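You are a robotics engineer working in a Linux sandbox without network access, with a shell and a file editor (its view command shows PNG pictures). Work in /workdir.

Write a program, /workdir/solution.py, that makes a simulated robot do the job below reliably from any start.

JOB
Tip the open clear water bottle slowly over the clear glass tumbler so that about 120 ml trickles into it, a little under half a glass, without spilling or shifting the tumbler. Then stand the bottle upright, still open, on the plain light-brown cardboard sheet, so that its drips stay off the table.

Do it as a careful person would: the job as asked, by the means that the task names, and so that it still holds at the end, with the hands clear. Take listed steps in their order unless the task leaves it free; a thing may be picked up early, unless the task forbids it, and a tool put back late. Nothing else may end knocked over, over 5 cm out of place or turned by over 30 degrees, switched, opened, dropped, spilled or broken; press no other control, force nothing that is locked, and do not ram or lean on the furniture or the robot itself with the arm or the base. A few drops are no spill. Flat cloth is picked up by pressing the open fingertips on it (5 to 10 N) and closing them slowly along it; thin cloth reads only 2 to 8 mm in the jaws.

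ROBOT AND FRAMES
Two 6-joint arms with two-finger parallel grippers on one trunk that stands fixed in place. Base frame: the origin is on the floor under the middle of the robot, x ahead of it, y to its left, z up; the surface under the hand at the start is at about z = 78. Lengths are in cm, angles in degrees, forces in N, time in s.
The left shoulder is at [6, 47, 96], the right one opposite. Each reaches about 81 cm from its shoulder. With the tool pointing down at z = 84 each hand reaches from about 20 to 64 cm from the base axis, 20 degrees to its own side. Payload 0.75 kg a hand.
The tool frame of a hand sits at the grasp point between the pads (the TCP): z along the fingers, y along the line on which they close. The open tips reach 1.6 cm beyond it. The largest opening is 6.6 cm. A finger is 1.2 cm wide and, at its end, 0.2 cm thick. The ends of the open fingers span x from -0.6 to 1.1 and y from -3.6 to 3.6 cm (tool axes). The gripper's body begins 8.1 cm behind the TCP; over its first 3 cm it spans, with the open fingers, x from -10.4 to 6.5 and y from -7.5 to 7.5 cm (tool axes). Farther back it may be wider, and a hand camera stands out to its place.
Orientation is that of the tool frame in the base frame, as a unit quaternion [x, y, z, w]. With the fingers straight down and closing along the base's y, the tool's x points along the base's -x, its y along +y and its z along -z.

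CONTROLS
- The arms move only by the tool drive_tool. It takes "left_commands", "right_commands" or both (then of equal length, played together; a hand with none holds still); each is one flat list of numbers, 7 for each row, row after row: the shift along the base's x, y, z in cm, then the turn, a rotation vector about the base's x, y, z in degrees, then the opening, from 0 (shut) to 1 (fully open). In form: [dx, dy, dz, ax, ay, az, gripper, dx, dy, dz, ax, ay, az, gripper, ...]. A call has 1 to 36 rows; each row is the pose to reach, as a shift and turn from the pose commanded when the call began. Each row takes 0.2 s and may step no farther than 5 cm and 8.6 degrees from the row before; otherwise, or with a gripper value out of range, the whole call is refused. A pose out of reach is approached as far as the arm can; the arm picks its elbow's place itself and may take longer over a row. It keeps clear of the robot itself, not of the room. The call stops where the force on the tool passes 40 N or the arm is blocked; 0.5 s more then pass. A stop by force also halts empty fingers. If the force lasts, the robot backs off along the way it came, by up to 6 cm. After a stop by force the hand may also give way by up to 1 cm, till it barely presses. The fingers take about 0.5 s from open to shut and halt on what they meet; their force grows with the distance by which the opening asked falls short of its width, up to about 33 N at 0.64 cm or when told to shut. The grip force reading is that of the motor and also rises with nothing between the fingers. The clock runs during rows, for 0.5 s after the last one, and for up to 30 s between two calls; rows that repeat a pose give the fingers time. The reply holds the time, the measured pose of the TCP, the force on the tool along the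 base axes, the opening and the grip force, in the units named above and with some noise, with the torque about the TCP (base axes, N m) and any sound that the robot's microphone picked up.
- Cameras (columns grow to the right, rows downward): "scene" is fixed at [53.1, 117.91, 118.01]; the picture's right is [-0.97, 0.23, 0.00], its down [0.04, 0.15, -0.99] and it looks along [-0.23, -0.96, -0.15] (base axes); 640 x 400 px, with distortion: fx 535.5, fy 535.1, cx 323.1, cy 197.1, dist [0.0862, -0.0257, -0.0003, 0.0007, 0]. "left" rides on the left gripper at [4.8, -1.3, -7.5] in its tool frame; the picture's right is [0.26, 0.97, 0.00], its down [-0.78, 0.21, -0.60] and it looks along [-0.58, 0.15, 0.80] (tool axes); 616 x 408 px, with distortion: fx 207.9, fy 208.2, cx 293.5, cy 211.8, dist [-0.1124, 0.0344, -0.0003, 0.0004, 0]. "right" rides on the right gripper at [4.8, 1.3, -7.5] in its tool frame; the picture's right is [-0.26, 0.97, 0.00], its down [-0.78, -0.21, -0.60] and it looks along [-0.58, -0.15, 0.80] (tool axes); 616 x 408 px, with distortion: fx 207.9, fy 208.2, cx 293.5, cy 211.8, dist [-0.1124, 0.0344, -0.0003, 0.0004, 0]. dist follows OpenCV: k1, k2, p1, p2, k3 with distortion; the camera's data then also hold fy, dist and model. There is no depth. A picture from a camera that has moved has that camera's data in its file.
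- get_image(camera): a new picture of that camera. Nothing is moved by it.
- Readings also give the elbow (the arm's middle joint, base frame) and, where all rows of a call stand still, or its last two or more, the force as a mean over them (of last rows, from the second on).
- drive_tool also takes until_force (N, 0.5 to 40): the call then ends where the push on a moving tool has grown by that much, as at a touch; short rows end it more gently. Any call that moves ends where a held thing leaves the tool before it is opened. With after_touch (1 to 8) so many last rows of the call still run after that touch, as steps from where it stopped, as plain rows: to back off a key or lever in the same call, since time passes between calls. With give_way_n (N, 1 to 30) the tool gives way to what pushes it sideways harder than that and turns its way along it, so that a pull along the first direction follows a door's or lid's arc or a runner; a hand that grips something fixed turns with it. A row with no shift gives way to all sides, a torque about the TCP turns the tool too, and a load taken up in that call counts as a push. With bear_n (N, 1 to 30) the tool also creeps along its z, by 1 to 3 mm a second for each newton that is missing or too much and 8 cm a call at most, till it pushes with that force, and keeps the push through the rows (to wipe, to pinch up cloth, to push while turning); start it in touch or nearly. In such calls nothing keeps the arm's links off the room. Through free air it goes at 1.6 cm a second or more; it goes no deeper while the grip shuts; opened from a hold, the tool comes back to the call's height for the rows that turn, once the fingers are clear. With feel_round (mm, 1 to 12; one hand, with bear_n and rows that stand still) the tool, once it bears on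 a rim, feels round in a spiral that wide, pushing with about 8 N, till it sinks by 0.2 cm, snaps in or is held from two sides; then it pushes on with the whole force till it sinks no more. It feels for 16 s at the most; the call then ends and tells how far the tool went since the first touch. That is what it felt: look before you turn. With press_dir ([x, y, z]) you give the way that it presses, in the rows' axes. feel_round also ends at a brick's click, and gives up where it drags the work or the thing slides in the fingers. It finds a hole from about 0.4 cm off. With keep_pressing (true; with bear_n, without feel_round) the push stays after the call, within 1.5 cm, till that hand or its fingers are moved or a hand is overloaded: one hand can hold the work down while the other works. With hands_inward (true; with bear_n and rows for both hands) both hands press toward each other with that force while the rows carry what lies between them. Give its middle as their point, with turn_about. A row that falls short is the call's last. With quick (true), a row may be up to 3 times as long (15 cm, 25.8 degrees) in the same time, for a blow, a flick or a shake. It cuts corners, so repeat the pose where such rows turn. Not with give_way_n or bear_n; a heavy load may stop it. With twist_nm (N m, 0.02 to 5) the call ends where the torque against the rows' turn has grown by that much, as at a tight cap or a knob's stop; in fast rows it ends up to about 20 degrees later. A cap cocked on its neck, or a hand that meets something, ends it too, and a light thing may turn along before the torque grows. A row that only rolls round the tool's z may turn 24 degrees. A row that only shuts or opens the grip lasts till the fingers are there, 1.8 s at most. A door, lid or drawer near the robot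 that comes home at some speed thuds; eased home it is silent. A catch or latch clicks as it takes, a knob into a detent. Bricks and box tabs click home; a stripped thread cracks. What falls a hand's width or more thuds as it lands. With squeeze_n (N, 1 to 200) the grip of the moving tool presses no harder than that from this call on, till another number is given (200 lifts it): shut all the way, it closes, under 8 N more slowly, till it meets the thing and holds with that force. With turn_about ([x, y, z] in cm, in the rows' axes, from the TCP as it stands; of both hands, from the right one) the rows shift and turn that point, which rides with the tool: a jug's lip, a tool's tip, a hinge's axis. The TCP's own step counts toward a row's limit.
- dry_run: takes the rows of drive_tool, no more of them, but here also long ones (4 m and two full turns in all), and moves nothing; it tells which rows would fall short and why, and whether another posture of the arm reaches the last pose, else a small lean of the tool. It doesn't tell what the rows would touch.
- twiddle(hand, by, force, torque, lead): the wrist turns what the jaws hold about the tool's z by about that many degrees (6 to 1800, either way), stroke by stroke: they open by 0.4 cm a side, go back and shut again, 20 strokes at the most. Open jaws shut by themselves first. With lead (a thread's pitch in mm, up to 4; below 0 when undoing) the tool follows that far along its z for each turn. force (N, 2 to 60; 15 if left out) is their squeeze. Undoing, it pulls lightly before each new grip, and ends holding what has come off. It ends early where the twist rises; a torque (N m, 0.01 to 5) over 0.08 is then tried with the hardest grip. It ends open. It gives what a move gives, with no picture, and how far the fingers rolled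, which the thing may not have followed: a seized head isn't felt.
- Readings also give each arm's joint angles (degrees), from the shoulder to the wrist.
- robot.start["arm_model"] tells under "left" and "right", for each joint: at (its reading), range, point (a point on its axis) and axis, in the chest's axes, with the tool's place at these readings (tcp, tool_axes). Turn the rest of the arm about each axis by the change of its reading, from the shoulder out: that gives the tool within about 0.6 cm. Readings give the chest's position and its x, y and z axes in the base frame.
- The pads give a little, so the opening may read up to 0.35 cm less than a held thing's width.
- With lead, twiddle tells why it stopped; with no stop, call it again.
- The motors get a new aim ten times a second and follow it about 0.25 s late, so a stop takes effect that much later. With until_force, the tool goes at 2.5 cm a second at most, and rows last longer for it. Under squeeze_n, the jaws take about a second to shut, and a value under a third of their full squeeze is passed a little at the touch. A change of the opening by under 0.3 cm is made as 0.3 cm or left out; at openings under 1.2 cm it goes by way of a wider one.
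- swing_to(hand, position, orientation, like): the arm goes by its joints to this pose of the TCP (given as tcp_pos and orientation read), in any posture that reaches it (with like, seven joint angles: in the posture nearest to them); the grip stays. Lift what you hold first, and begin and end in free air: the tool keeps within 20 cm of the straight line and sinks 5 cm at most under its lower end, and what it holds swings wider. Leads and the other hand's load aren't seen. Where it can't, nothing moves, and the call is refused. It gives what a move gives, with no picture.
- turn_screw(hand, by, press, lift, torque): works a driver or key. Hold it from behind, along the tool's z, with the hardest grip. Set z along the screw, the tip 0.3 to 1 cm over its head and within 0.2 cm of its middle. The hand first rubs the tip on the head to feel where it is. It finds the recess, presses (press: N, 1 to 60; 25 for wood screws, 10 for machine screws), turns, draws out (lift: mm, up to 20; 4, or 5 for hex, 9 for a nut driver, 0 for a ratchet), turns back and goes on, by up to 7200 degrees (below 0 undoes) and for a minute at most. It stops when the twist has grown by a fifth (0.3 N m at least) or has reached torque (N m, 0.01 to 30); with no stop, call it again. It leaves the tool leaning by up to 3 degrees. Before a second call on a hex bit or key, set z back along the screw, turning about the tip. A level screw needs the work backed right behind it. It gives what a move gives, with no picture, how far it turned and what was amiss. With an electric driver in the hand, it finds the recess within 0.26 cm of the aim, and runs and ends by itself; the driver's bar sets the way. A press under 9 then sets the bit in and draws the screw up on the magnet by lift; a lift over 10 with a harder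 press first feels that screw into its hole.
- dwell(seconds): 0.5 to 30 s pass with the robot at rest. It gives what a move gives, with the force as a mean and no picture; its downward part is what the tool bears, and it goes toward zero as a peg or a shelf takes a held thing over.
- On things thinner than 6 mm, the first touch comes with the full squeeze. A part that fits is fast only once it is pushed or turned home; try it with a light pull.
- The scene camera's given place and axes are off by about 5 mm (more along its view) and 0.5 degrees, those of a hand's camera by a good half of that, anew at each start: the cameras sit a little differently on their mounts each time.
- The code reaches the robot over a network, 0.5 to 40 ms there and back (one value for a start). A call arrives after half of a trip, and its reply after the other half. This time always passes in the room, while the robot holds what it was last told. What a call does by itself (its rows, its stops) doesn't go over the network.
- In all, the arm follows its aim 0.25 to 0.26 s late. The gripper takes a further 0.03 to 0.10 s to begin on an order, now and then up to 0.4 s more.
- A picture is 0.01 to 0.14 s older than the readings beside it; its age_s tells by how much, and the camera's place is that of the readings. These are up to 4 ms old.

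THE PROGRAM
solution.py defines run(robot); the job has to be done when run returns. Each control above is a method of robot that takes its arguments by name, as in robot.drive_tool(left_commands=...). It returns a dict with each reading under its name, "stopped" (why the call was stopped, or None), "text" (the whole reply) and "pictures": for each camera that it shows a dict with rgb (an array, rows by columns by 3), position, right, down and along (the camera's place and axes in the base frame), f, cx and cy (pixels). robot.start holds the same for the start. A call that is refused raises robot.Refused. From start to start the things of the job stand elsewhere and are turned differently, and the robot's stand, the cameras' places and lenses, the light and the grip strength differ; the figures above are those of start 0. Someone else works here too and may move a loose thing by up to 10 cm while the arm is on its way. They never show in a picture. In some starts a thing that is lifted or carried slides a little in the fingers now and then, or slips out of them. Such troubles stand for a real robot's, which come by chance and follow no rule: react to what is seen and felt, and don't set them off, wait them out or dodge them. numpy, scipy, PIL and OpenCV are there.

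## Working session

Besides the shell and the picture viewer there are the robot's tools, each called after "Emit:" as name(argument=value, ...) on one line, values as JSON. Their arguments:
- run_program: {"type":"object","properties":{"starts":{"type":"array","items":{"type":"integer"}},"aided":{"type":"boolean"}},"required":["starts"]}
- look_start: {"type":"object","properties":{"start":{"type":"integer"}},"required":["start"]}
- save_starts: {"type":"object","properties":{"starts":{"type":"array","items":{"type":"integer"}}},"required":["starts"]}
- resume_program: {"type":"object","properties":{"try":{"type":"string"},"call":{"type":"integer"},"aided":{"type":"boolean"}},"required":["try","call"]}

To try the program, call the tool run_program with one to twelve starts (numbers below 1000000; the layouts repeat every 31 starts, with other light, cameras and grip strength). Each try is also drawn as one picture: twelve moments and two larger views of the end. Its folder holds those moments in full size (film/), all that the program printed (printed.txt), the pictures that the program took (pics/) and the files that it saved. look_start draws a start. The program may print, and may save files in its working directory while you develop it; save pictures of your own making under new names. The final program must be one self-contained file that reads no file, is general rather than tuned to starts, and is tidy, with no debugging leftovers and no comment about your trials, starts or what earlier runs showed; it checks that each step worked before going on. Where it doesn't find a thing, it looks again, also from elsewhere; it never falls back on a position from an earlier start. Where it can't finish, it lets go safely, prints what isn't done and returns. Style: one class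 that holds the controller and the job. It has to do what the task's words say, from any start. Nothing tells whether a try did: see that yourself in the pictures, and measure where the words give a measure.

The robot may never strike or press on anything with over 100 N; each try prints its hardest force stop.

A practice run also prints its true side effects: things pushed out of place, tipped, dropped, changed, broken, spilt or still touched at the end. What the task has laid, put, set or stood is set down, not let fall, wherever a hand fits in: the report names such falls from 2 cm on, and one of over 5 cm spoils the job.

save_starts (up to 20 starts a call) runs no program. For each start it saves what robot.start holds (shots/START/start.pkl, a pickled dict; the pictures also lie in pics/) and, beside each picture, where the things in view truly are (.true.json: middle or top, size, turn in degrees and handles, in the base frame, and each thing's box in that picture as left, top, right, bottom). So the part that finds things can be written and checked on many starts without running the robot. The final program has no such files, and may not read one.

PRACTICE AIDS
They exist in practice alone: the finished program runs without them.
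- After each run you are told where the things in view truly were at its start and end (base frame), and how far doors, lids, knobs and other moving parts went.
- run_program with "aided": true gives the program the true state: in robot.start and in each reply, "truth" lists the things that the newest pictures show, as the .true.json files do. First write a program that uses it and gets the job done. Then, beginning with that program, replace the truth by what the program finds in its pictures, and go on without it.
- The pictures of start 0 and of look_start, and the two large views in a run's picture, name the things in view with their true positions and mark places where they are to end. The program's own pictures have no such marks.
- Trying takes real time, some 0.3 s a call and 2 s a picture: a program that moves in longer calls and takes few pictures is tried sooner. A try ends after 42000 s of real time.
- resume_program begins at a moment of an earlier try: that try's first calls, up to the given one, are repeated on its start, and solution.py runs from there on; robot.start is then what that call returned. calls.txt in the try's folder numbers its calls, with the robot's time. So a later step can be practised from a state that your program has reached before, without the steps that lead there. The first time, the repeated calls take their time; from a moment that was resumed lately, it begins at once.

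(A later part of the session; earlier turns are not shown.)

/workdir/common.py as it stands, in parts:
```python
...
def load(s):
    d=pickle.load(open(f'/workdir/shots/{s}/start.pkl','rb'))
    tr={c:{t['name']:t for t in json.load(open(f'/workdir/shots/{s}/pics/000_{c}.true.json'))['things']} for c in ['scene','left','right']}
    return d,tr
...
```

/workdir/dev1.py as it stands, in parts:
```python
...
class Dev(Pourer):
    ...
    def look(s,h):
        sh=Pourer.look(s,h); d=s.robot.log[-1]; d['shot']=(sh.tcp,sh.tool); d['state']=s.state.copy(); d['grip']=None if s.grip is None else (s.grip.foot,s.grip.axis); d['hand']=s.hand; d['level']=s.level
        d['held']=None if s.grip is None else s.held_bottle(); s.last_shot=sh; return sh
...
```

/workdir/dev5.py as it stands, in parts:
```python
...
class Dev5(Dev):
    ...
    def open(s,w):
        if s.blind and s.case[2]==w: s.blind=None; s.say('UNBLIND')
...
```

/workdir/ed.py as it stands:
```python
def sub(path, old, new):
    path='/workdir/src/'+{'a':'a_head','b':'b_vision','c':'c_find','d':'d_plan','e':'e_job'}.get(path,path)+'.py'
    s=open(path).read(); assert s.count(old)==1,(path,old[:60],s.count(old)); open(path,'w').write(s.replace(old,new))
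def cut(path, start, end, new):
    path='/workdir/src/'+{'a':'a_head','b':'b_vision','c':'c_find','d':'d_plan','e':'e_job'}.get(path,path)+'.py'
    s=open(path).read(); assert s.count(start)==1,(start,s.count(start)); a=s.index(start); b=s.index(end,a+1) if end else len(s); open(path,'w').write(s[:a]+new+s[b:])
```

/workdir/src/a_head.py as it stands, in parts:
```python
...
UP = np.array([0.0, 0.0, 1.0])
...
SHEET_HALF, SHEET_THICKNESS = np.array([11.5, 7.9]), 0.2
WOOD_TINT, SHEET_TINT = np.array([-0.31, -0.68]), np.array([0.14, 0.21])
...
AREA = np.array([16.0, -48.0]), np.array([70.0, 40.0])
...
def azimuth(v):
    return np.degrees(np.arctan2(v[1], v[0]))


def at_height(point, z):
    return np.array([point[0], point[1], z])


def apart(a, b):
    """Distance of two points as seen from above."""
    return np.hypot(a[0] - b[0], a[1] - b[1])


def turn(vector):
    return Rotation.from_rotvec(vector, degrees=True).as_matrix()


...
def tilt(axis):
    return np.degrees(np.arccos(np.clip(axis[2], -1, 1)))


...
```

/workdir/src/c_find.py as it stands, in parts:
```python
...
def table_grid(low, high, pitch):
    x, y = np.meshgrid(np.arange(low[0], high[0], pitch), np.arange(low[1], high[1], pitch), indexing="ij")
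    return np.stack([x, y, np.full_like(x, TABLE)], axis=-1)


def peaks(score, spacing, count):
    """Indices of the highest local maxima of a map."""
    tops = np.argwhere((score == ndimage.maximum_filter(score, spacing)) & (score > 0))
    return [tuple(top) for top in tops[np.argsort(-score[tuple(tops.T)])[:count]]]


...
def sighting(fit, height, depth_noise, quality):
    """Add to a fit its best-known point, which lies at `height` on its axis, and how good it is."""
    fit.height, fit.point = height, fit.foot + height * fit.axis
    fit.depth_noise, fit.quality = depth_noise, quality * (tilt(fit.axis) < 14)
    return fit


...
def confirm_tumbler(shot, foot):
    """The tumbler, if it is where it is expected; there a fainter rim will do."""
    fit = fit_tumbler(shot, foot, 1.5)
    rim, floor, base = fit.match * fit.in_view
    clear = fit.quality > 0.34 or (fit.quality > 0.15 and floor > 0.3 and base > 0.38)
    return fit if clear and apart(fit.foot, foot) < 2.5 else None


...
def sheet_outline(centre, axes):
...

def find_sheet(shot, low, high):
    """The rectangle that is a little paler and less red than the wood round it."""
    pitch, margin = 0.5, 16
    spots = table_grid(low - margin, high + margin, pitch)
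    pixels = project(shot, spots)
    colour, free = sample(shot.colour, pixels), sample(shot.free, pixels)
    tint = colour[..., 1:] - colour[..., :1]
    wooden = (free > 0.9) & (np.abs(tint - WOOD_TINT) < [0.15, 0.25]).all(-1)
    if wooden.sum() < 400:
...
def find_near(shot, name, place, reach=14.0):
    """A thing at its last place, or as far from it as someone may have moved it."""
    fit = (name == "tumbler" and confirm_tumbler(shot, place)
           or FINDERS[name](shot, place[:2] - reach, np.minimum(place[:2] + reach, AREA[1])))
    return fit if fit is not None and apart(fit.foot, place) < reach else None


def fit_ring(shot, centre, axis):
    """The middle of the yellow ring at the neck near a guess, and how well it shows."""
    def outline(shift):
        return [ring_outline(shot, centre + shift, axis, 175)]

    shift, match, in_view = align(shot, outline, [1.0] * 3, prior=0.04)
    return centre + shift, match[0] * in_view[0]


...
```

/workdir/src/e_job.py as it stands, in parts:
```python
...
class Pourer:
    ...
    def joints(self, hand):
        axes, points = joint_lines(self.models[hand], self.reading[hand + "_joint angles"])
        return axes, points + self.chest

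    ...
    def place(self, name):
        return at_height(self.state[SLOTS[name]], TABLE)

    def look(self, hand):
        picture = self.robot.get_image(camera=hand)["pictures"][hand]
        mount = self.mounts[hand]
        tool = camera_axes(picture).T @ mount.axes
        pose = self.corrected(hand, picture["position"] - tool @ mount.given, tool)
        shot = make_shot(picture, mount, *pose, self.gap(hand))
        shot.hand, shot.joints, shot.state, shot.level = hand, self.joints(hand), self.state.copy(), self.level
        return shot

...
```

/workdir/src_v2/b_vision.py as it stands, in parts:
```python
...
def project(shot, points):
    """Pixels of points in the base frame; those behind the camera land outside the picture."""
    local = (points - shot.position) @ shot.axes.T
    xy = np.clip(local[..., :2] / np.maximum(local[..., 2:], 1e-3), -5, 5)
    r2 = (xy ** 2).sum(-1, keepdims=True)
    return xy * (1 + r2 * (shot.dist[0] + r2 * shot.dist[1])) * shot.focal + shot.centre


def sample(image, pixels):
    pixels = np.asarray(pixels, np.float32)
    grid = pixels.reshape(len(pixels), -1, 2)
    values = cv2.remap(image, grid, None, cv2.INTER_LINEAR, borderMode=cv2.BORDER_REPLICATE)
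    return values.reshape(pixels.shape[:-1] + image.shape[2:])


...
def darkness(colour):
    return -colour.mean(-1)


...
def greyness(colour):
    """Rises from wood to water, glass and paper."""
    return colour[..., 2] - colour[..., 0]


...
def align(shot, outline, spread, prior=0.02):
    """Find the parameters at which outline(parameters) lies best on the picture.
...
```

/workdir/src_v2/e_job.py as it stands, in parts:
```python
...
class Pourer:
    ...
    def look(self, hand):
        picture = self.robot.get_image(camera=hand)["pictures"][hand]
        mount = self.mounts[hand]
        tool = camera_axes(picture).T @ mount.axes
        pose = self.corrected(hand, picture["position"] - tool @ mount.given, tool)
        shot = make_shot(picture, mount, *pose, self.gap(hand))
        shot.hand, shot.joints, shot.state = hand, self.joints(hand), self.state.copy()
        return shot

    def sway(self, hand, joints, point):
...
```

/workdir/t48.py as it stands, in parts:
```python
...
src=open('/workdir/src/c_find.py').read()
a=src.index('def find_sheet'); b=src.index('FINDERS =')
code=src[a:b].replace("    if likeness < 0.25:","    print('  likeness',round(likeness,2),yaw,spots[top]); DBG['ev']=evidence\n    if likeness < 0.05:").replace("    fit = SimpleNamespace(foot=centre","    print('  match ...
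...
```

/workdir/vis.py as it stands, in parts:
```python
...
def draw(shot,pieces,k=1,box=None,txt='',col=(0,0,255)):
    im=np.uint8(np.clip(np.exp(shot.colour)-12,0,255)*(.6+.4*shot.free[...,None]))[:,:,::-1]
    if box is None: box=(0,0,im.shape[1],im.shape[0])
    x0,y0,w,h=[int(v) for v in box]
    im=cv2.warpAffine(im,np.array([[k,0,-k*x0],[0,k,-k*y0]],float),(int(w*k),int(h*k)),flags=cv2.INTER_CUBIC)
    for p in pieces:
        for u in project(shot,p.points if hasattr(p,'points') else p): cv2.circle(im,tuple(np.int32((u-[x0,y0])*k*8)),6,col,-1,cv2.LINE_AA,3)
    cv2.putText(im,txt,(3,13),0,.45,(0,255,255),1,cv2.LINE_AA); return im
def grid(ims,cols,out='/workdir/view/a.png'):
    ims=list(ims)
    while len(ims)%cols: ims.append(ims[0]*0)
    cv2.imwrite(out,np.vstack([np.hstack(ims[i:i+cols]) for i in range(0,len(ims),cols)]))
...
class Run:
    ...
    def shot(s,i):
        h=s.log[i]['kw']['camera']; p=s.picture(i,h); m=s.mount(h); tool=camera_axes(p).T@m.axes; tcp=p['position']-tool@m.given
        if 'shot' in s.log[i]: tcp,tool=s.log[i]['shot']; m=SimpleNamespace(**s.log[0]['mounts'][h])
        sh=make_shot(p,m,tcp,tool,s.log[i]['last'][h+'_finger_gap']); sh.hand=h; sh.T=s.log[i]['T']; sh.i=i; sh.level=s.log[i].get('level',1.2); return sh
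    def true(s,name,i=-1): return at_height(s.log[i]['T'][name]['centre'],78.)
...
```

View /workdir/view/a.png

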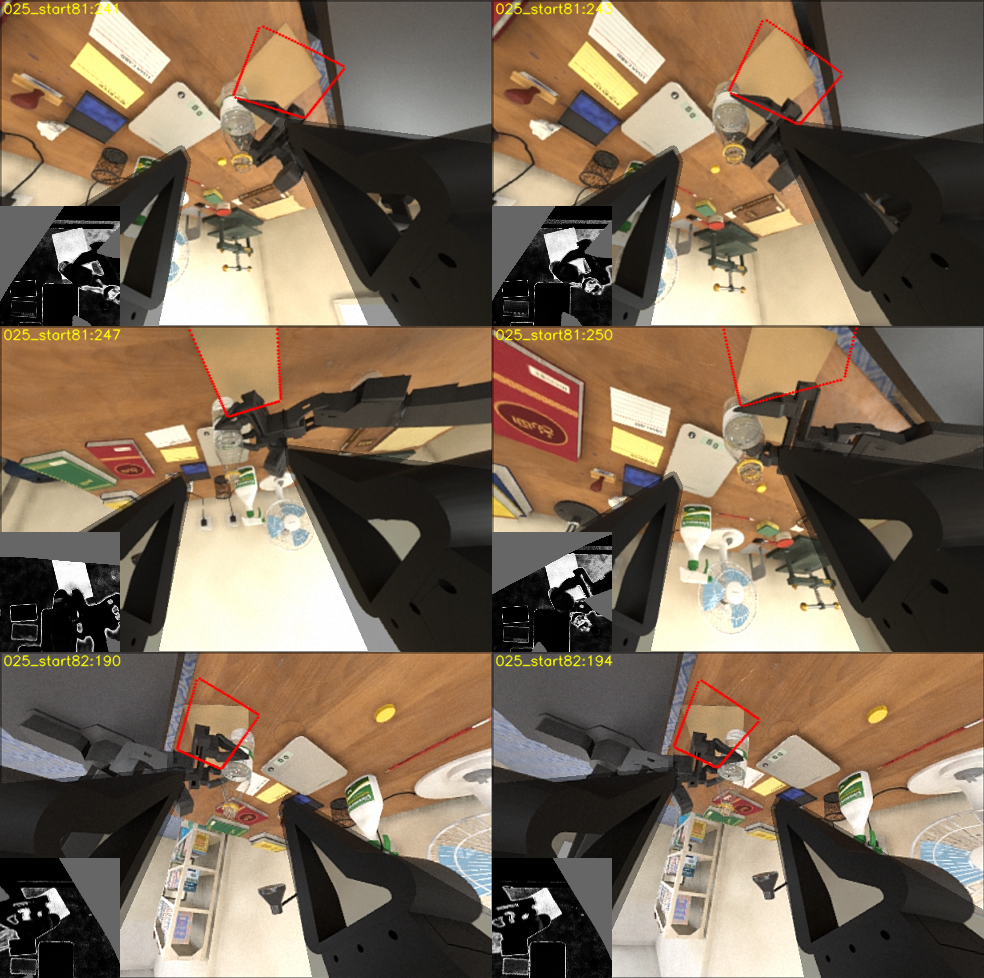

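```bash
cd /workdir; nproc; grep -h "glimpse" runs/02[45]*/say.txt | sed -E 's/^\[[^]]*\] //' | awk '{print $2,$4}' | sort | uniq -c
cat > t49.py <<'E'
# sheet finder statistics on watcher pictures
from vis import *
import sys
from multiprocessing import Pool
cv2.setNumThreads(1)
def one(name):
    r=Run(name); out=[]; rng=np.random.default_rng(r.start)
    for i,h in r.pics:
        d=r.log[i]; w=d['where']
        if 'state' not in d or h==d.get('hand') or 'packing board' not in d['T']: continue
        kind='survey' if 'survey' in w else 'glimpse' if ('glimpse' in w and 'stand_bottle' in w) else 'locate' if ('glimpse' in w and '<genexpr>' in w) else 'carry' if 'moved' in w and 'stand_bottle' in w else 'end' if 'on_sheet' in w else None
        if kind is None or (kind=='survey' and d.get('hand')): continue
        sh=r.shot(i); t=r.true('packing board',i); p=at_height(d['state'][18:20],78)
        f=find_sheet(sh,*AREA) if kind=='survey' else find_near(sh,'sheet',p)
        out.append((name,i,kind,None if f is None else apart(f.foot,t),f and f.quality))
    return out
if __name__=='__main__':
    names=[os.path.basename(d) for p in sys.argv[1:] for d in sorted(glob.glob('/workdir/runs/'+p+'*')) if os.path.exists(d+'/log.pkl')]
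    res=sum(Pool(4).map(one,names),[])
    pickle.dump(res,open('t49.pkl','wb'))
    for k in ('survey','glimpse','carry','locate','end'):
        e=[x[3] for x in res if x[2]==k]; g=[x for x in e if x is not None]
        print(k,len(e),'miss',len(e)-len(g),np.quantile(g,[.5,.9,1]),[(x[0],x[1],round(x[3],1),round(x[4],2)) for x in res if x[2]==k and x[3] and x[3]>(9 if k=='survey' else 2.6)][:6])
E
time OMP_NUM_THREADS=1 python3 t49.py 020 024 025
```

```text
2
     17 ['bottle'] True
     18 ['sheet'] False
     32 ['sheet'] True
      3 ['tumbler'] False
     35 ['tumbler'] True
survey 224 miss 103 [1.89 4.39 5.75] []
glimpse 29 miss 5 [0.48 0.67 0.88] []
carry 166 miss 7 [0.42 0.74 1.06] []
locate 74 miss 20 [0.42 0.74 1.04] []
end 17 miss 1 [0.35 0.72 1.  ] []
real	0m31.941s
user	1m1.490s
sys	0m0.915s
```

```bash
cd /workdir; cp -r src src_v3; cat > /tmp/e.py <<'E'
import sys; sys.path.insert(0,'/workdir')
from ed import *
cut('c','def find_sheet(','FINDERS =','''def sheet_candidates(shot, low, high, count=4):
    """Spots and directions of rectangles that are a little paler and less red than the wood round them."""
    pitch, margin = 0.5, 16
    spots = table_grid(low - margin, high + margin, pitch)
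    pixels = project(shot, spots)
    colour, free = sample(shot.colour, pixels), sample(shot.free, pixels)
    tint = colour[..., 1:] - colour[..., :1]
    wooden = (free > 0.9) & (np.abs(tint - WOOD_TINT) < [0.15, 0.25]).all(-1)
    if wooden.sum() < 400:
        return []
    off = (tint - np.quantile(tint[wooden], 0.35, axis=0) - SHEET_TINT) / [0.07, 0.13]
    evidence = np.float32((np.exp(-(off ** 2).sum(-1) / 2) - 0.4) * free)
    window = table_grid([-margin] * 2, [margin + pitch] * 2, pitch)
    yaws, scores = np.arange(0, 180, 6), []
    for yaw in yaws:
        outside = (np.abs(window @ turn(yaw * UP)[:, :2]) - SHEET_HALF).max(-1)
        kernel = np.float32(outside < 0) - np.float32((outside >= 0) & (outside < 2.5))
        scores.append(cv2.filter2D(evidence, -1, kernel / (outside < 0).sum(), borderType=cv2.BORDER_CONSTANT))
    allowed = ((spots[..., :2] >= low) & (spots[..., :2] <= high)).all(-1)
    return [(spots[top[1:]], yaws[top[0]]) for top in peaks((np.array(scores) - 0.2) * allowed, (5, 9, 9), count)]


def fit_sheet(shot, spot, yaw):
    def pose(x):
        return spot + x[:3], turn(x[3:]) @ turn(yaw * UP)

    x, match, in_view = align(shot, lambda x: sheet_outline(*pose(x)), [1.5, 1.5, 1.5, 3, 3, 4])
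    centre, axes = pose(x)
    edges = match * in_view
    fit = SimpleNamespace(foot=centre - SHEET_THICKNESS * UP, axis=axes[:, 2], yaw=azimuth(axes[:, 0]))
    fit.match, fit.in_view = match, in_view
    return sighting(fit, SHEET_THICKNESS, 2.5e-4, np.sqrt(np.sort(edges)[1] * edges.mean()))


def find_sheet(shot, low, high):
    """The sheet, of which the robot's black arms may hide a part."""
    black = (darkness(shot.colour) > -4.5) & (greyness(shot.colour) > -0.2)
    shot = SimpleNamespace(**{**vars(shot), "free": shot.free * ~ndimage.binary_dilation(black, iterations=2)})
    return best_fit([fit_sheet(shot, *candidate) for candidate in sheet_candidates(shot, low, high)], 0.3)


''')
E
python3 /tmp/e.py
cat > t50.py <<'E'
# all sheet candidates with their features
from vis import *
import sys
from multiprocessing import Pool
cv2.setNumThreads(1)
ALL=[]
_bf=best_fit
def best_fit(fits,least): ALL[:]=fits; return _bf(fits,least)
def one(name):
    r=Run(name); out=[]; rng=np.random.default_rng(r.start)
    for i,h in r.pics:
        d=r.log[i]; w=d['where']
        if 'state' not in d or h==d.get('hand') or 'packing board' not in d['T']: continue
        kind='survey' if 'survey' in w else 'glimpse' if ('glimpse' in w and 'stand_bottle' in w) else 'locate' if ('glimpse' in w and '<genexpr>' in w) else 'carry' if 'moved' in w and 'stand_bottle' in w else 'end' if 'on_sheet' in w else None
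        if kind is None or (kind=='survey' and d.get('hand')): continue
        sh=r.shot(i); t=r.true('packing board',i); p=at_height(d['state'][18:20],78); ALL.clear()
        find_sheet(sh,*AREA) if kind=='survey' else find_near(sh,'sheet',p)
        ty=d['T']['packing board'].get('turn',d['T']['packing board'].get('yaw'))
        out.append((name,i,kind,[(apart(f.foot,t),f.yaw,ty,f.match,f.in_view,tilt(f.axis),f.foot[2]) for f in ALL]))
    return out
if __name__=='__main__':
    names=[os.path.basename(d) for p in sys.argv[1:] for d in sorted(glob.glob('/workdir/runs/'+p+'*')) if os.path.exists(d+'/log.pkl')]
    pickle.dump(sum(Pool(2).map(one,names),[]),open('t50.pkl','wb'))
E
export OMP_NUM_THREADS=1; time python3 t49.py 020 024 025; time python3 t50.py 018 019 020 024 025; python3 -c "
from vis import *
print(Run('025_start81').log[5]['T']['packing board'])"
```

```text
survey 224 miss 102 [1.88 4.39 5.75] []
glimpse 29 miss 5 [0.47 0.68 0.88] []
carry 166 miss 6 [0.44 0.74 1.02] []
locate 74 miss 16 [0.42 0.73 1.04] []
end 17 miss 1 [0.35 0.72 1.  ] []
{'name': 'packing board', 'centre': [32.4, -10.6, 78.1], 'size': [23.0, 15.8, 0.2], 'yaw': -166.0, 'tilt': 0, 'foot_top_z': [78.0, 78.2]}
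real	0m46.878s
user	1m31.392s
sys	0m0.756s

real	1m18.698s
user	2m23.513s
sys	0m1.134s
```

```bash
cd /workdir; cat > t51.py <<'E'
from vis import *
R=pickle.load(open('t50.pkl','rb'))
def good(k,c): return c[0]<(7 if k=='survey' else 2.0) and abs((c[1]-c[2]+90)%180-90)<(12 if k=='survey' else 8)
def q_old(c): e=c[3]*c[4]; return np.sqrt(np.sort(e)[1]*e.mean())
def q1(c):
    e=c[3]*c[4]; return np.sqrt(e.sum()/max(c[4].sum(),2.5)*min(e[::2].max(),e[1::2].max()))
def q2(c):
    e=c[3]*c[4]; return np.cbrt(e.sum()/max(c[4].sum(),2.5)*e[::2].max()*e[1::2].max())
def q3(c):
    e=c[3]*c[4]; return e.sum()/max(c[4].sum(),2.5)*min(min(e[::2].sum(),e[1::2].sum())/0.3,1)
for q in (q_old,q1,q2,q3):
    best=[(k,max(cs,key=q),n,i) for n,i,k,cs in R if cs]
    bad=sorted([(round(q(c),2),k,round(c[0],1),n,i) for k,c,n,i in best if not good(k,c) and c[5]<14],reverse=True)[:6]
    print(q.__name__,bad)
    for th in (.25,.3,.35,.4,.45):
        print('  ',th,{k:(sum(1 for kk,c,_,_ in best if kk==k and good(k,c) and q(c)>=th),sum(1 for x in R if x[2]==k)) for k in ('survey','glimpse','carry','locate','end')})
E
python3 t51.py
```

```text
q_old []
   0.25 {'survey': (0, 368), 'glimpse': (0, 48), 'carry': (0, 289), 'locate': (0, 110), 'end': (0, 17)}
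   0.3 {'survey': (0, 368), 'glimpse': (0, 48), 'carry': (0, 289), 'locate': (0, 110), 'end': (0, 17)}
   0.35 {'survey': (0, 368), 'glimpse': (0, 48), 'carry': (0, 289), 'locate': (0, 110), 'end': (0, 17)}
   0.4 {'survey': (0, 368), 'glimpse': (0, 48), 'carry': (0, 289), 'locate': (0, 110), 'end': (0, 17)}
   0.45 {'survey': (0, 368), 'glimpse': (0, 48), 'carry': (0, 289), 'locate': (0, 110), 'end': (0, 17)}
q1 []
   0.25 {'survey': (0, 368), 'glimpse': (0, 48), 'carry': (0, 289), 'locate': (0, 110), 'end': (0, 17)}
   0.3 {'survey': (0, 368), 'glimpse': (0, 48), 'carry': (0, 289), 'locate': (0, 110), 'end': (0, 17)}
   0.35 {'survey': (0, 368), 'glimpse': (0, 48), 'carry': (0, 289), 'locate': (0, 110), 'end': (0, 17)}
   0.4 {'survey': (0, 368), 'glimpse': (0, 48), 'carry': (0, 289), 'locate': (0, 110), 'end': (0, 17)}
   0.45 {'survey': (0, 368), 'glimpse': (0, 48), 'carry': (0, 289), 'locate': (0, 110), 'end': (0, 17)}
q2 []
   0.25 {'survey': (0, 368), 'glimpse': (0, 48), 'carry': (0, 289), 'locate': (0, 110), 'end': (0, 17)}
   0.3 {'survey': (0, 368), 'glimpse': (0, 48), 'carry': (0, 289), 'locate': (0, 110), 'end': (0, 17)}
   0.35 {'survey': (0, 368), 'glimpse': (0, 48), 'carry': (0, 289), 'locate': (0, 110), 'end': (0, 17)}
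   0.4 {'survey': (0, 368), 'glimpse': (0, 48), 'carry': (0, 289), 'locate': (0, 110), 'end': (0, 17)}
   0.45 {'survey': (0, 368), 'glimpse': (0, 48), 'carry': (0, 289), 'locate': (0, 110), 'end': (0, 17)}
q3 []
   0.25 {'survey': (0, 368), 'glimpse': (0, 48), 'carry': (0, 289), 'locate': (0, 110), 'end': (0, 17)}
   0.3 {'survey': (0, 368), 'glimpse': (0, 48), 'carry': (0, 289), 'locate': (0, 110), 'end': (0, 17)}
   0.35 {'survey': (0, 368), 'glimpse': (0, 48), 'carry': (0, 289), 'locate': (0, 110), 'end': (0, 17)}
   0.4 {'survey': (0, 368), 'glimpse': (0, 48), 'carry': (0, 289), 'locate': (0, 110), 'end': (0, 17)}
   0.45 {'survey': (0, 368), 'glimpse': (0, 48), 'carry': (0, 289), 'locate': (0, 110), 'end': (0, 17)}
```

```bash
cd /workdir; sed -i 's/^def one(name):/import vis; vis.best_fit=best_fit\ndef one(name):/' t50.py; export OMP_NUM_THREADS=1; python3 t50.py 018 019 020 024 025; python3 t51.py
```

```text
q_old [(np.float64(0.58), 'survey', np.float64(12.9), '019_start14', 15), (np.float64(0.46), 'survey', np.float64(10.3), '019_start14', 6), (np.float64(0.23), 'carry', np.float64(5.1), '019_start7', 184), (np.float64(0.19), 'survey', np.float64(7.7), '019_start14', 3), (np.float64(0.13), 'survey', np.float64(53.9), '020_start22', 17), (np.float64(0.12), 'survey', np.float64(51.1), '020_start25', 17)]
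   0.25 {'survey': (226, 368), 'glimpse': (44, 48), 'carry': (276, 289), 'locate': (96, 110), 'end': (17, 17)}
   0.3 {'survey': (205, 368), 'glimpse': (39, 48), 'carry': (270, 289), 'locate': (93, 110), 'end': (16, 17)}
   0.35 {'survey': (185, 368), 'glimpse': (38, 48), 'carry': (261, 289), 'locate': (86, 110), 'end': (16, 17)}
   0.4 {'survey': (160, 368), 'glimpse': (36, 48), 'carry': (250, 289), 'locate': (77, 110), 'end': (14, 17)}
   0.45 {'survey': (144, 368), 'glimpse': (33, 48), 'carry': (229, 289), 'locate': (55, 110), 'end': (13, 17)}
q1 [(np.float64(0.61), 'survey', np.float64(10.3), '019_start14', 6), (np.float64(0.58), 'survey', np.float64(12.9), '019_start14', 15), (np.float64(0.52), 'survey', np.float64(6.8), '025_start65', 4), (np.float64(0.52), 'survey', np.float64(6.3), '020_start3', 6), (np.float64(0.48), 'survey', np.float64(3.9), '025_start84', 5), (np.float64(0.48), 'survey', np.float64(3.8), '020_start22', 7)]
   0.25 {'survey': (270, 368), 'glimpse': (46, 48), 'carry': (281, 289), 'locate': (105, 110), 'end': (17, 17)}
   0.3 {'survey': (266, 368), 'glimpse': (45, 48), 'carry': (278, 289), 'locate': (101, 110), 'end': (17, 17)}
   0.35 {'survey': (259, 368), 'glimpse': (44, 48), 'carry': (277, 289), 'locate': (99, 110), 'end': (17, 17)}
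   0.4 {'survey': (248, 368), 'glimpse': (43, 48), 'carry': (273, 289), 'locate': (97, 110), 'end': (17, 17)}
   0.45 {'survey': (240, 368), 'glimpse': (41, 48), 'carry': (270, 289), 'locate': (92, 110), 'end': (16, 17)}
q2 [(np.float64(0.63), 'survey', np.float64(10.3), '019_start14', 6), (np.float64(0.62), 'survey', np.float64(12.9), '019_start14', 15), (np.float64(0.57), 'survey', np.float64(7.1), '025_start65', 16), (np.float64(0.57), 'survey', np.float64(6.8), '025_start65', 4), (np.float64(0.56), 'survey', np.float64(6.3), '020_start3', 6), (np.float64(0.49), 'carry', np.float64(5.1), '019_start7', 184)]
   0.25 {'survey': (286, 368), 'glimpse': (46, 48), 'carry': (286, 289), 'locate': (106, 110), 'end': (17, 17)}
   0.3 {'survey': (286, 368), 'glimpse': (46, 48), 'carry': (283, 289), 'locate': (106, 110), 'end': (17, 17)}
   0.35 {'survey': (286, 368), 'glimpse': (46, 48), 'carry': (279, 289), 'locate': (104, 110), 'end': (17, 17)}
   0.4 {'survey': (282, 368), 'glimpse': (44, 48), 'carry': (278, 289), 'locate': (100, 110), 'end': (17, 17)}
   0.45 {'survey': (263, 368), 'glimpse': (43, 48), 'carry': (276, 289), 'locate': (96, 110), 'end': (17, 17)}
q3 [(np.float64(0.67), 'survey', np.float64(10.3), '019_start14', 6), (np.float64(0.51), 'survey', np.float64(12.9), '019_start14', 15), (np.float64(0.5), 'survey', np.float64(7.1), '025_start65', 16), (np.float64(0.49), 'survey', np.float64(6.8), '025_start65', 4), (np.float64(0.4), 'survey', np.float64(5.2), '024_start27', 13), (np.float64(0.27), 'carry', np.float64(5.8), '019_start7', 180)]
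   0.25 {'survey': (285, 368), 'glimpse': (46, 48), 'carry': (284, 289), 'locate': (105, 110), 'end': (17, 17)}
   0.3 {'survey': (285, 368), 'glimpse': (45, 48), 'carry': (282, 289), 'locate': (104, 110), 'end': (17, 17)}
   0.35 {'survey': (285, 368), 'glimpse': (45, 48), 'carry': (280, 289), 'locate': (103, 110), 'end': (17, 17)}
   0.4 {'survey': (279, 368), 'glimpse': (45, 48), 'carry': (278, 289), 'locate': (99, 110), 'end': (17, 17)}
   0.45 {'survey': (265, 368), 'glimpse': (44, 48), 'carry': (274, 289), 'locate': (90, 110), 'end': (17, 17)}
```

```bash
cd /workdir; cat >> t51.py <<'E'
print()
for n,i,k,cs in R:
    if cs:
        c=max(cs,key=q3)
        if q3(c)>.22 and not good(k,c): print(n,i,k,round(c[0],1),round((c[1]-c[2]+90)%180-90),c[3],c[4],round(c[5],1),round(c[6],1),round(q3(c),2))
E
python3 t51.py | tail -12
```

```text
   0.25 {'survey': (285, 368), 'glimpse': (46, 48), 'carry': (284, 289), 'locate': (105, 110), 'end': (17, 17)}
   0.3 {'survey': (285, 368), 'glimpse': (45, 48), 'carry': (282, 289), 'locate': (104, 110), 'end': (17, 17)}
   0.35 {'survey': (285, 368), 'glimpse': (45, 48), 'carry': (280, 289), 'locate': (103, 110), 'end': (17, 17)}
   0.4 {'survey': (279, 368), 'glimpse': (45, 48), 'carry': (278, 289), 'locate': (99, 110), 'end': (17, 17)}
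   0.45 {'survey': (265, 368), 'glimpse': (44, 48), 'carry': (274, 289), 'locate': (90, 110), 'end': (17, 17)}

019_start14 6 survey 10.3 -83 [0.   0.66 0.66 0.68] [0.   0.73 1.   0.83] 8.1 75.9 0.67
019_start14 15 survey 12.9 -84 [0.03 0.69 0.66 0.67] [1. 1. 1. 1.] 3.6 77.8 0.51
019_start7 180 carry 5.8 -85 [0.62 0.04 0.   0.47] [0.53 0.33 0.   0.7 ] 1.2 78.6 0.27
024_start27 13 survey 5.2 -87 [0.64 0.66 0.   0.  ] [0.57 0.97 0.   0.  ] 0.9 78.0 0.4
025_start65 4 survey 6.8 89 [0.   0.7  0.62 0.  ] [0.   0.97 0.9  0.  ] 1.4 78.0 0.49
025_start65 16 survey 7.1 87 [0.05 0.67 0.68 0.66] [1.   1.   0.8  0.83] 6.1 78.3 0.5
```

```bash
cd /workdir; python3 - <<'E'
from ed import *
sub('c','''    edges = match * in_view
    fit = SimpleNamespace(foot=centre - SHEET_THICKNESS * UP, axis=axes[:, 2], yaw=azimuth(axes[:, 0]))
    fit.match, fit.in_view = match, in_view
    return sighting(fit, SHEET_THICKNESS, 2.5e-4, np.sqrt(np.sort(edges)[1] * edges.mean()))
''','''    ends, sides = (match * in_view).reshape(2, 2).sum(0)
    quality = (ends + sides) / max(in_view.sum(), 2.5) * min(ends / 0.3, sides / 0.3, 1)
    fit = SimpleNamespace(foot=centre - SHEET_THICKNESS * UP, axis=axes[:, 2], yaw=azimuth(axes[:, 0]))
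    fit.match, fit.in_view = match, in_view
    return sighting(fit, SHEET_THICKNESS, 2.5e-4, quality)
''')
sub('c','sheet_candidates(shot, low, high)], 0.3)','sheet_candidates(shot, low, high)], 0.33)')
E
cat > t52.py <<'E'
from vis import *
import sys
ims=[]
for a in sys.argv[1:]:
    name,i=a.split(':'); i=int(i); r=Run(name); sh=r.shot(i); f=find_sheet(sh,*AREA)
    print(a,f and (f.foot,f.yaw,f.quality),r.log[i]['T']['packing board'])
    ims.append(draw(sh,sheet_outline(f.point,turn(np.degrees(np.cross(UP,f.axis)))@turn(f.yaw*UP)) if f else [],.8,txt=a))
grid(ims,2)
E
python3 t52.py 019_start14:6 019_start14:15 024_start27:13 025_start65:4 025_start65:16 019_start7:180
```

```text
019_start14:6 (array([ 39.14, -22.84,  75.92]), np.float64(98.72741153344076), np.float64(0.6671207965194405)) {'name': 'packing board', 'centre': [34.4, -13.7, 78.1], 'size': [23.0, 15.8, 0.2], 'yaw': 2.0, 'tilt': 0, 'foot_top_z': [78.0, 78.2]}
019_start14:15 (array([ 41.41, -24.57,  77.8 ]), np.float64(97.69021879397165), np.float64(0.5132453702390194)) {'name': 'packing board', 'centre': [34.4, -13.7, 78.1], 'size': [23.0, 15.8, 0.2], 'yaw': 2.0, 'tilt': 0, 'foot_top_z': [78.0, 78.2]}
024_start27:13 (array([ 29.04, -30.19,  77.96]), np.float64(11.632089336866999), np.float64(0.3988932855923971)) {'name': 'packing board', 'centre': [33.4, -33.0, 78.1], 'size': [23.0, 15.8, 0.2], 'yaw': -81.0, 'tilt': 0, 'foot_top_z': [78.0, 78.2]}
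025_start65:4 (array([ 38.27, -34.83,  77.97]), np.float64(110.09513463606325), np.float64(0.49188738266626997)) {'name': 'packing board', 'centre': [35.7, -28.5, 78.1], 'size': [23.0, 15.8, 0.2], 'yaw': -159.0, 'tilt': 0, 'foot_top_z': [78.0, 78.2]}
025_start65:16 (array([ 39.2 , -34.69,  78.25]), np.float64(108.40282670553258), np.float64(0.5001372089353177)) {'name': 'packing board', 'centre': [35.7, -28.5, 78.1], 'size': [23.0, 15.8, 0.2], 'yaw': -159.0, 'tilt': 0, 'foot_top_z': [78.0, 78.2]}
019_start7:180 None {'name': 'packing board', 'centre': [36.4, -28.1, 78.1], 'size': [23.0, 15.8, 0.2], 'yaw': -65.0, 'tilt': 0, 'foot_top_z': [78.0, 78.2]}
```

View /workdir/view/a.png

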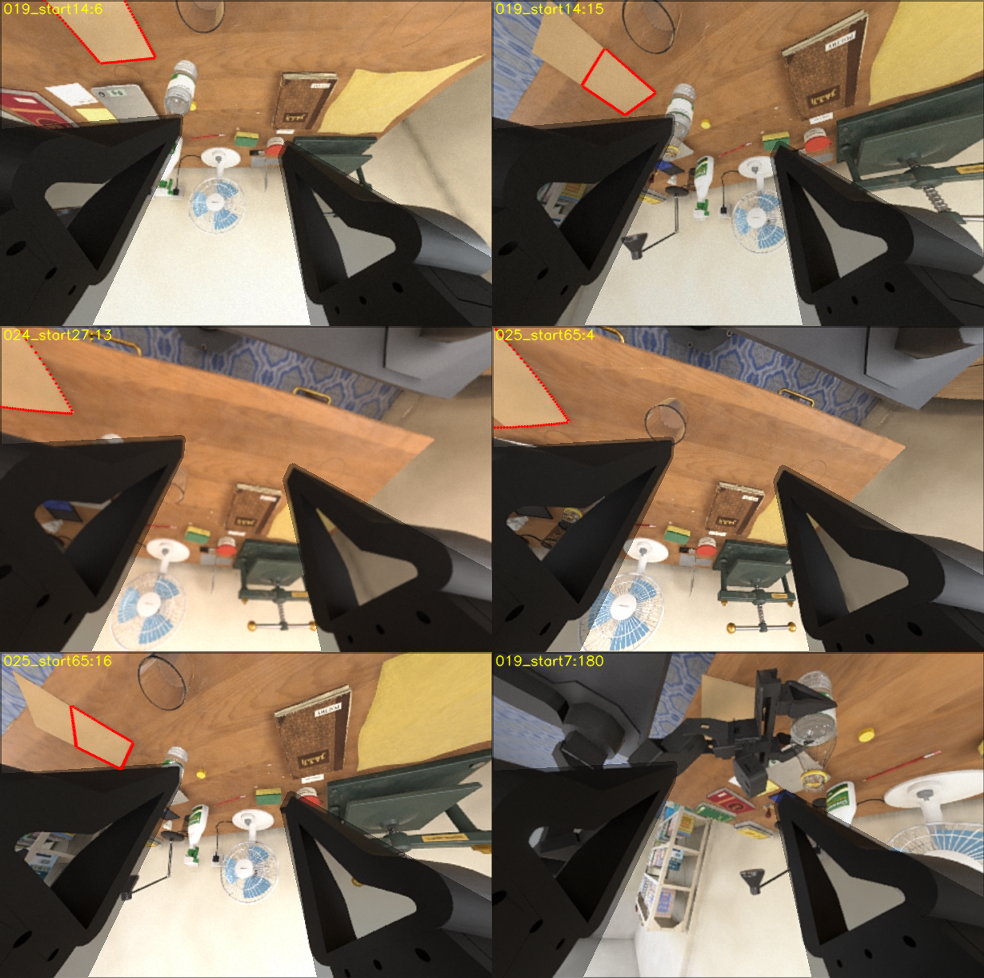

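```bash
cd /workdir; cat > /tmp/e.py <<'E'
import sys; sys.path.insert(0,'/workdir')
from ed import *
cut('c','def fit_sheet(','def fit_ring(','''def without_arms(shot):
    """The shot with all that is as black as the robot taken for hidden."""
    black = (darkness(shot.colour) > -4.5) & (greyness(shot.colour) > -0.2)
    return SimpleNamespace(**{**vars(shot), "free": shot.free * ~ndimage.binary_dilation(black, iterations=2)})


def fit_sheet(shot, spot, yaw):
    def pose(x):
        return spot + x[:3], turn(x[3:]) @ turn(yaw * UP)

    x, match, in_view = align(shot, lambda x: sheet_outline(*pose(x)), [1.5, 1.5, 1.5, 3, 3, 4])
    centre, axes = pose(x)
    edges = match * in_view
    fit = SimpleNamespace(foot=centre - SHEET_THICKNESS * UP, axis=axes[:, 2], yaw=azimuth(axes[:, 0]),
                          match=match, in_view=in_view)
    return sighting(fit, SHEET_THICKNESS, 2.5e-4, np.sqrt(np.sort(edges)[1] * edges.mean()))


def confirm_sheet(shot, spot, yaw):
    """The sheet, if it is where it is expected; there one clear corner will do."""
    fit = fit_sheet(without_arms(shot), spot, yaw)
    ends, sides = (fit.match * fit.in_view).reshape(2, 2).sum(0)
    clear = min(ends, sides) > 0.2 and ends + sides > 0.35 * max(fit.in_view.sum(), 2.0)
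    return fit if clear and tilt(fit.axis) < 8 and apart(fit.foot, spot) < 2.0 else None


def find_sheet(shot, low, high):
    shot = without_arms(shot)
    fits = (fit_sheet(shot, *candidate) for candidate in sheet_candidates(shot, low, high))
    return next((fit for fit in fits if fit.quality >= 0.3), None)


FINDERS = {"bottle": find_bottle, "tumbler": find_tumbler, "sheet": find_sheet}


def find_near(shot, name, place, reach=14.0):
    """A thing at its last place, or as far from it as someone may have moved it."""
    fit = (name == "tumbler" and confirm_tumbler(shot, place)
           or name == "sheet" and confirm_sheet(shot, place, shot.sheet_yaw)
           or FINDERS[name](shot, place[:2] - reach, np.minimum(place[:2] + reach, AREA[1])))
    return fit if fit is not None and apart(fit.foot, place) < reach else None


''')
sub('e','''        shot.hand, shot.joints, shot.state, shot.level = hand, self.joints(hand), self.state.copy(), self.level
''','''        shot.hand, shot.joints, shot.state = hand, self.joints(hand), self.state.copy()
        shot.level, shot.sheet_yaw = self.level, self.sheet_yaw
''')
E
python3 /tmp/e.py
sed -i "s/sh.level=s.log\[i\].get('level',1.2); return sh/sh.level=s.log[i].get('level',1.2); sh.sheet_yaw=s.log[i].get('sheet_yaw',sh.T.get('packing board',{}).get('yaw',0)+2); return sh/" vis.py
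sed -i "s/d\['level'\]=s.level$/d['level']=s.level; d['sheet_yaw']=s.sheet_yaw/" dev1.py
sed -i "s/(9 if k=='survey' else 2.6)/(6.2 if k=='survey' else 1.8)/" t49.py
export OMP_NUM_THREADS=1; time python3 t49.py 018 019 020 024 025; python3 - <<'E'
import pickle
print([(x[0][4:],x[1],x[2]) for x in pickle.load(open('/workdir/t49.pkl','rb')) if x[3] is None and x[2] in('locate','glimpse','end')])
E
```

```text
survey 368 miss 161 [ 1.86  4.38 12.94] [('019_start14', 6, np.float64(10.3), np.float64(0.46)), ('019_start14', 15, np.float64(12.9), np.float64(0.58))]
glimpse 48 miss 2 [0.51 0.91 1.38] []
carry 289 miss 6 [0.49 0.87 1.23] []
locate 110 miss 12 [0.47 0.92 1.27] []
end 17 miss 0 [0.4  0.71 1.02] []
[('start11', 155, 'locate'), ('start11', 164, 'locate'), ('start73', 191, 'locate'), ('start73', 200, 'locate'), ('start77', 176, 'glimpse'), ('start81', 247, 'locate'), ('start81', 250, 'locate'), ('start82', 190, 'locate'), ('start82', 191, 'locate'), ('start82', 192, 'locate'), ('start82', 194, 'locate'), ('start82', 196, 'locate'), ('start84', 59, 'locate'), ('start84', 195, 'glimpse')]
real	0m43.065s
user	1m21.591s
sys	0m1.634s
```

```bash
cd /workdir; cut -c1-170 runs/025_start62/say.txt | grep -v "^\[[0-9 .]*\]   tilt" | head -90
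```

```text
[7 5.8] survey  -> None None b[-1.04 -1.23] t[-0.51 -0.78] s[ 5.89 -6.26]
[7 5.8] choose_hand  -> None right
[16 19.4] reach_for_bottle  -> 54.83766093550946 right
[31 30.7] close_in  -> ok right TRUE [46.5, 10.2, 88.6] 0
[32 32.2] set_fingers  -> None right
[33 32.2] measure_grip  -> True right gap 5.6 grip [-0.  -0.1  0.3] [-0. -0.  0.] mid [47.6 10.1 88.8] tilt 0.9 q 0.40 TRUE [46.6, 10.2, 88.7] 0
[39 37.3] measure_grip  -> True right gap 5.6 grip [-0.  -0.1  0.3] [-0. -2.  1.] mid [46.6  8.9 88.9] tilt 2.0 q 0.42 TRUE [45.5, 9.0, 88.7] 1
[42 39.7] measure_grip  -> True right gap 5.6 grip [-0.  -0.1  0.3] [-0. -2.  1.] mid [47.1  9.1 90.6] tilt 0.3 q 0.42 TRUE [46.0, 9.2, 90.4] 1
[44 42.4] STOP ['right'] stopped in row 4 (right hand): the force on the tool passed its limit at 40 N (the readings are from after the stop); the commanded pose is now t
[48 46.2] measure_grip  -> True right gap 5.6 grip [-0.  -0.1  0.3] [-0. -2.  1.] mid [47.   9.2 93.2] tilt 0.1 q 0.43 TRUE [45.8, 9.3, 93.0] 1
[48 46.2] lift  -> None right gap 5.6 grip [-0.  -0.1  0.3] [-0. -2.  1.] mid [47.   9.2 93.2] tilt 0.1
[48 46.2] take_bottle  -> None right
[50 48.4] glimpse ['tumbler'] -> True right
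[53 51.5] measure_grip  -> True right gap 5.6 grip [-0.  -0.1  0.3] [-0. -2.  1.] mid [45.5 13.1 93. ] tilt 0.4 q 0.41 TRUE [44.3, 13.4, 92.9] 1
[56 53.3] measure_grip  -> True right gap 5.6 grip [-0.  -0.1  0.3] [-0. -2.  1.] mid [44.1 16.7 93.1] tilt 0.7 q 0.40 TRUE [43.0, 17.0, 93.0] 0
[57 53.3] carry  -> True right
[61 57.5] come_alongside  -> ok right gap 5.6 grip [-0.  -0.1  0.3] [-0. -2.  1.] mid [44.2 16.7 93. ] tilt 0.6 match [0.43 0.45 0.41]
[67 66.0] STOP ['right'] stopped in row 3 (right hand): the force on the tool passed its limit at 40 N (the readings are from after the stop); the commanded pose is now t
[71 70.6] SHORT {'right': np.float64(1.3)} ['move', 'aim']
[72 71.6] STOP ['right'] stopped in row 3 (right hand): the force on the tool passed its limit at 40 N (the readings are from after the stop); the commanded pose is now t
[75 74.4] measure_grip  -> True right gap 5.63 grip [ 0.5 -0.1  0.4] [-0. -7.  0.] mid [43.3 17.8 90.9] tilt 59.7 q 0.54 TRUE [42.3, 18.0, 90.8] 59
[80 78.7] SHORT {'right': np.float64(0.6)} ['move', 'aim']
[81 78.7] measure_grip  -> True right gap 5.63 grip [ 0.6 -0.1  0.5] [-0. -9.  0.] mid [44.5 19.  89.9] tilt 59.9 q 0.55 TRUE [43.5, 19.2, 89.9] 59
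[81 78.7] aim RAISED Setback the bottle has slid in the fingers
[81 78.7] pour RAISED Setback the bottle has slid in the fingers
[82 79.7] STOP ['right'] stopped in row 3 (right hand): the force on the tool passed its limit at 40 N (the readings are from after the stop); the commanded pose is now t
[84 82.2] STOP ['right'] stopped in row 3 (right hand): the force on the tool passed its limit at 40 N (the readings are from after the stop); the commanded pose is now t
[87 85.4] STOP ['right'] stopped in row 3 (right hand): the force on the tool passed its limit at 40 N (the readings are from after the stop); the commanded pose is now t
[99 99.6] measure_grip  -> True right gap 5.6 grip [ 0.9 -0.1  0.9] [ -0. -29.   1.] mid [47.   9.  92.9] tilt 21.8 q 0.33 TRUE [45.8, 8.7, 93.0] 24
[100 99.6] carry RAISED Setback the arm does not reach far enough with the bottle
[105 104.5] SHORT {'right': np.float64(5.8)} ['move', 'set_down']
[110 108.5] STOP ['right'] stopped in row 4 (right hand): the force on the tool passed its limit at 40 N (the readings are from after the stop); the commanded pose is now
[113 112.4] STOP ['right'] stopped in row 4 (right hand): the force on the tool passed its limit at 40 N (the readings are from after the stop); the commanded pose is now
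[114 113.9] STOP ['right'] stopped in row 5 (right hand): the force on the tool passed its limit at 40 N (the readings are from after the stop); the commanded pose is now
[115 115.5] STOP ['right'] stopped in row 4 (right hand): the force on the tool passed its limit at 40 N (the readings are from after the stop); the commanded pose is now
[116 117.2] STOP ['right'] stopped in row 4 (right hand): the force on the tool passed its limit at 40 N (the readings are from after the stop); the commanded pose is now
[118 120.1] STOP ['right'] stopped in row 4 (right hand): the force on the tool passed its limit at 40 N (the readings are from after the stop); the commanded pose is now
[118 120.1] carry RAISED Setback an arm was stopped
[121 123.5] STOP ['right'] stopped in row 3 (right hand): the force on the tool passed its limit at 40 N (the readings are from after the stop); the commanded pose is now
[125 128.4] STOP ['right'] stopped in row 4 (right hand): the force on the tool passed its limit at 40 N (the readings are from after the stop); the commanded pose is now
[128 131.9] STOP ['right'] stopped in row 2 (right hand): the force on the tool passed its limit at 40 N (the readings are from after the stop); the commanded pose is now
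[132 136.8] STOP ['right'] stopped in row 3 (right hand): the force on the tool passed its limit at 40 N (the readings are from after the stop); the commanded pose is now
[135 140.7] STOP ['right'] stopped in row 4 (right hand): the force on the tool passed its limit at 40 N (the readings are from after the stop); the commanded pose is now
[141 146.8] set_fingers  -> None right
[150 156.5] back_off  -> None right
[150 156.5] set_down  -> None right
[150 156.5] put_away  -> None right
[153 163.5] withdraw  -> None right
```

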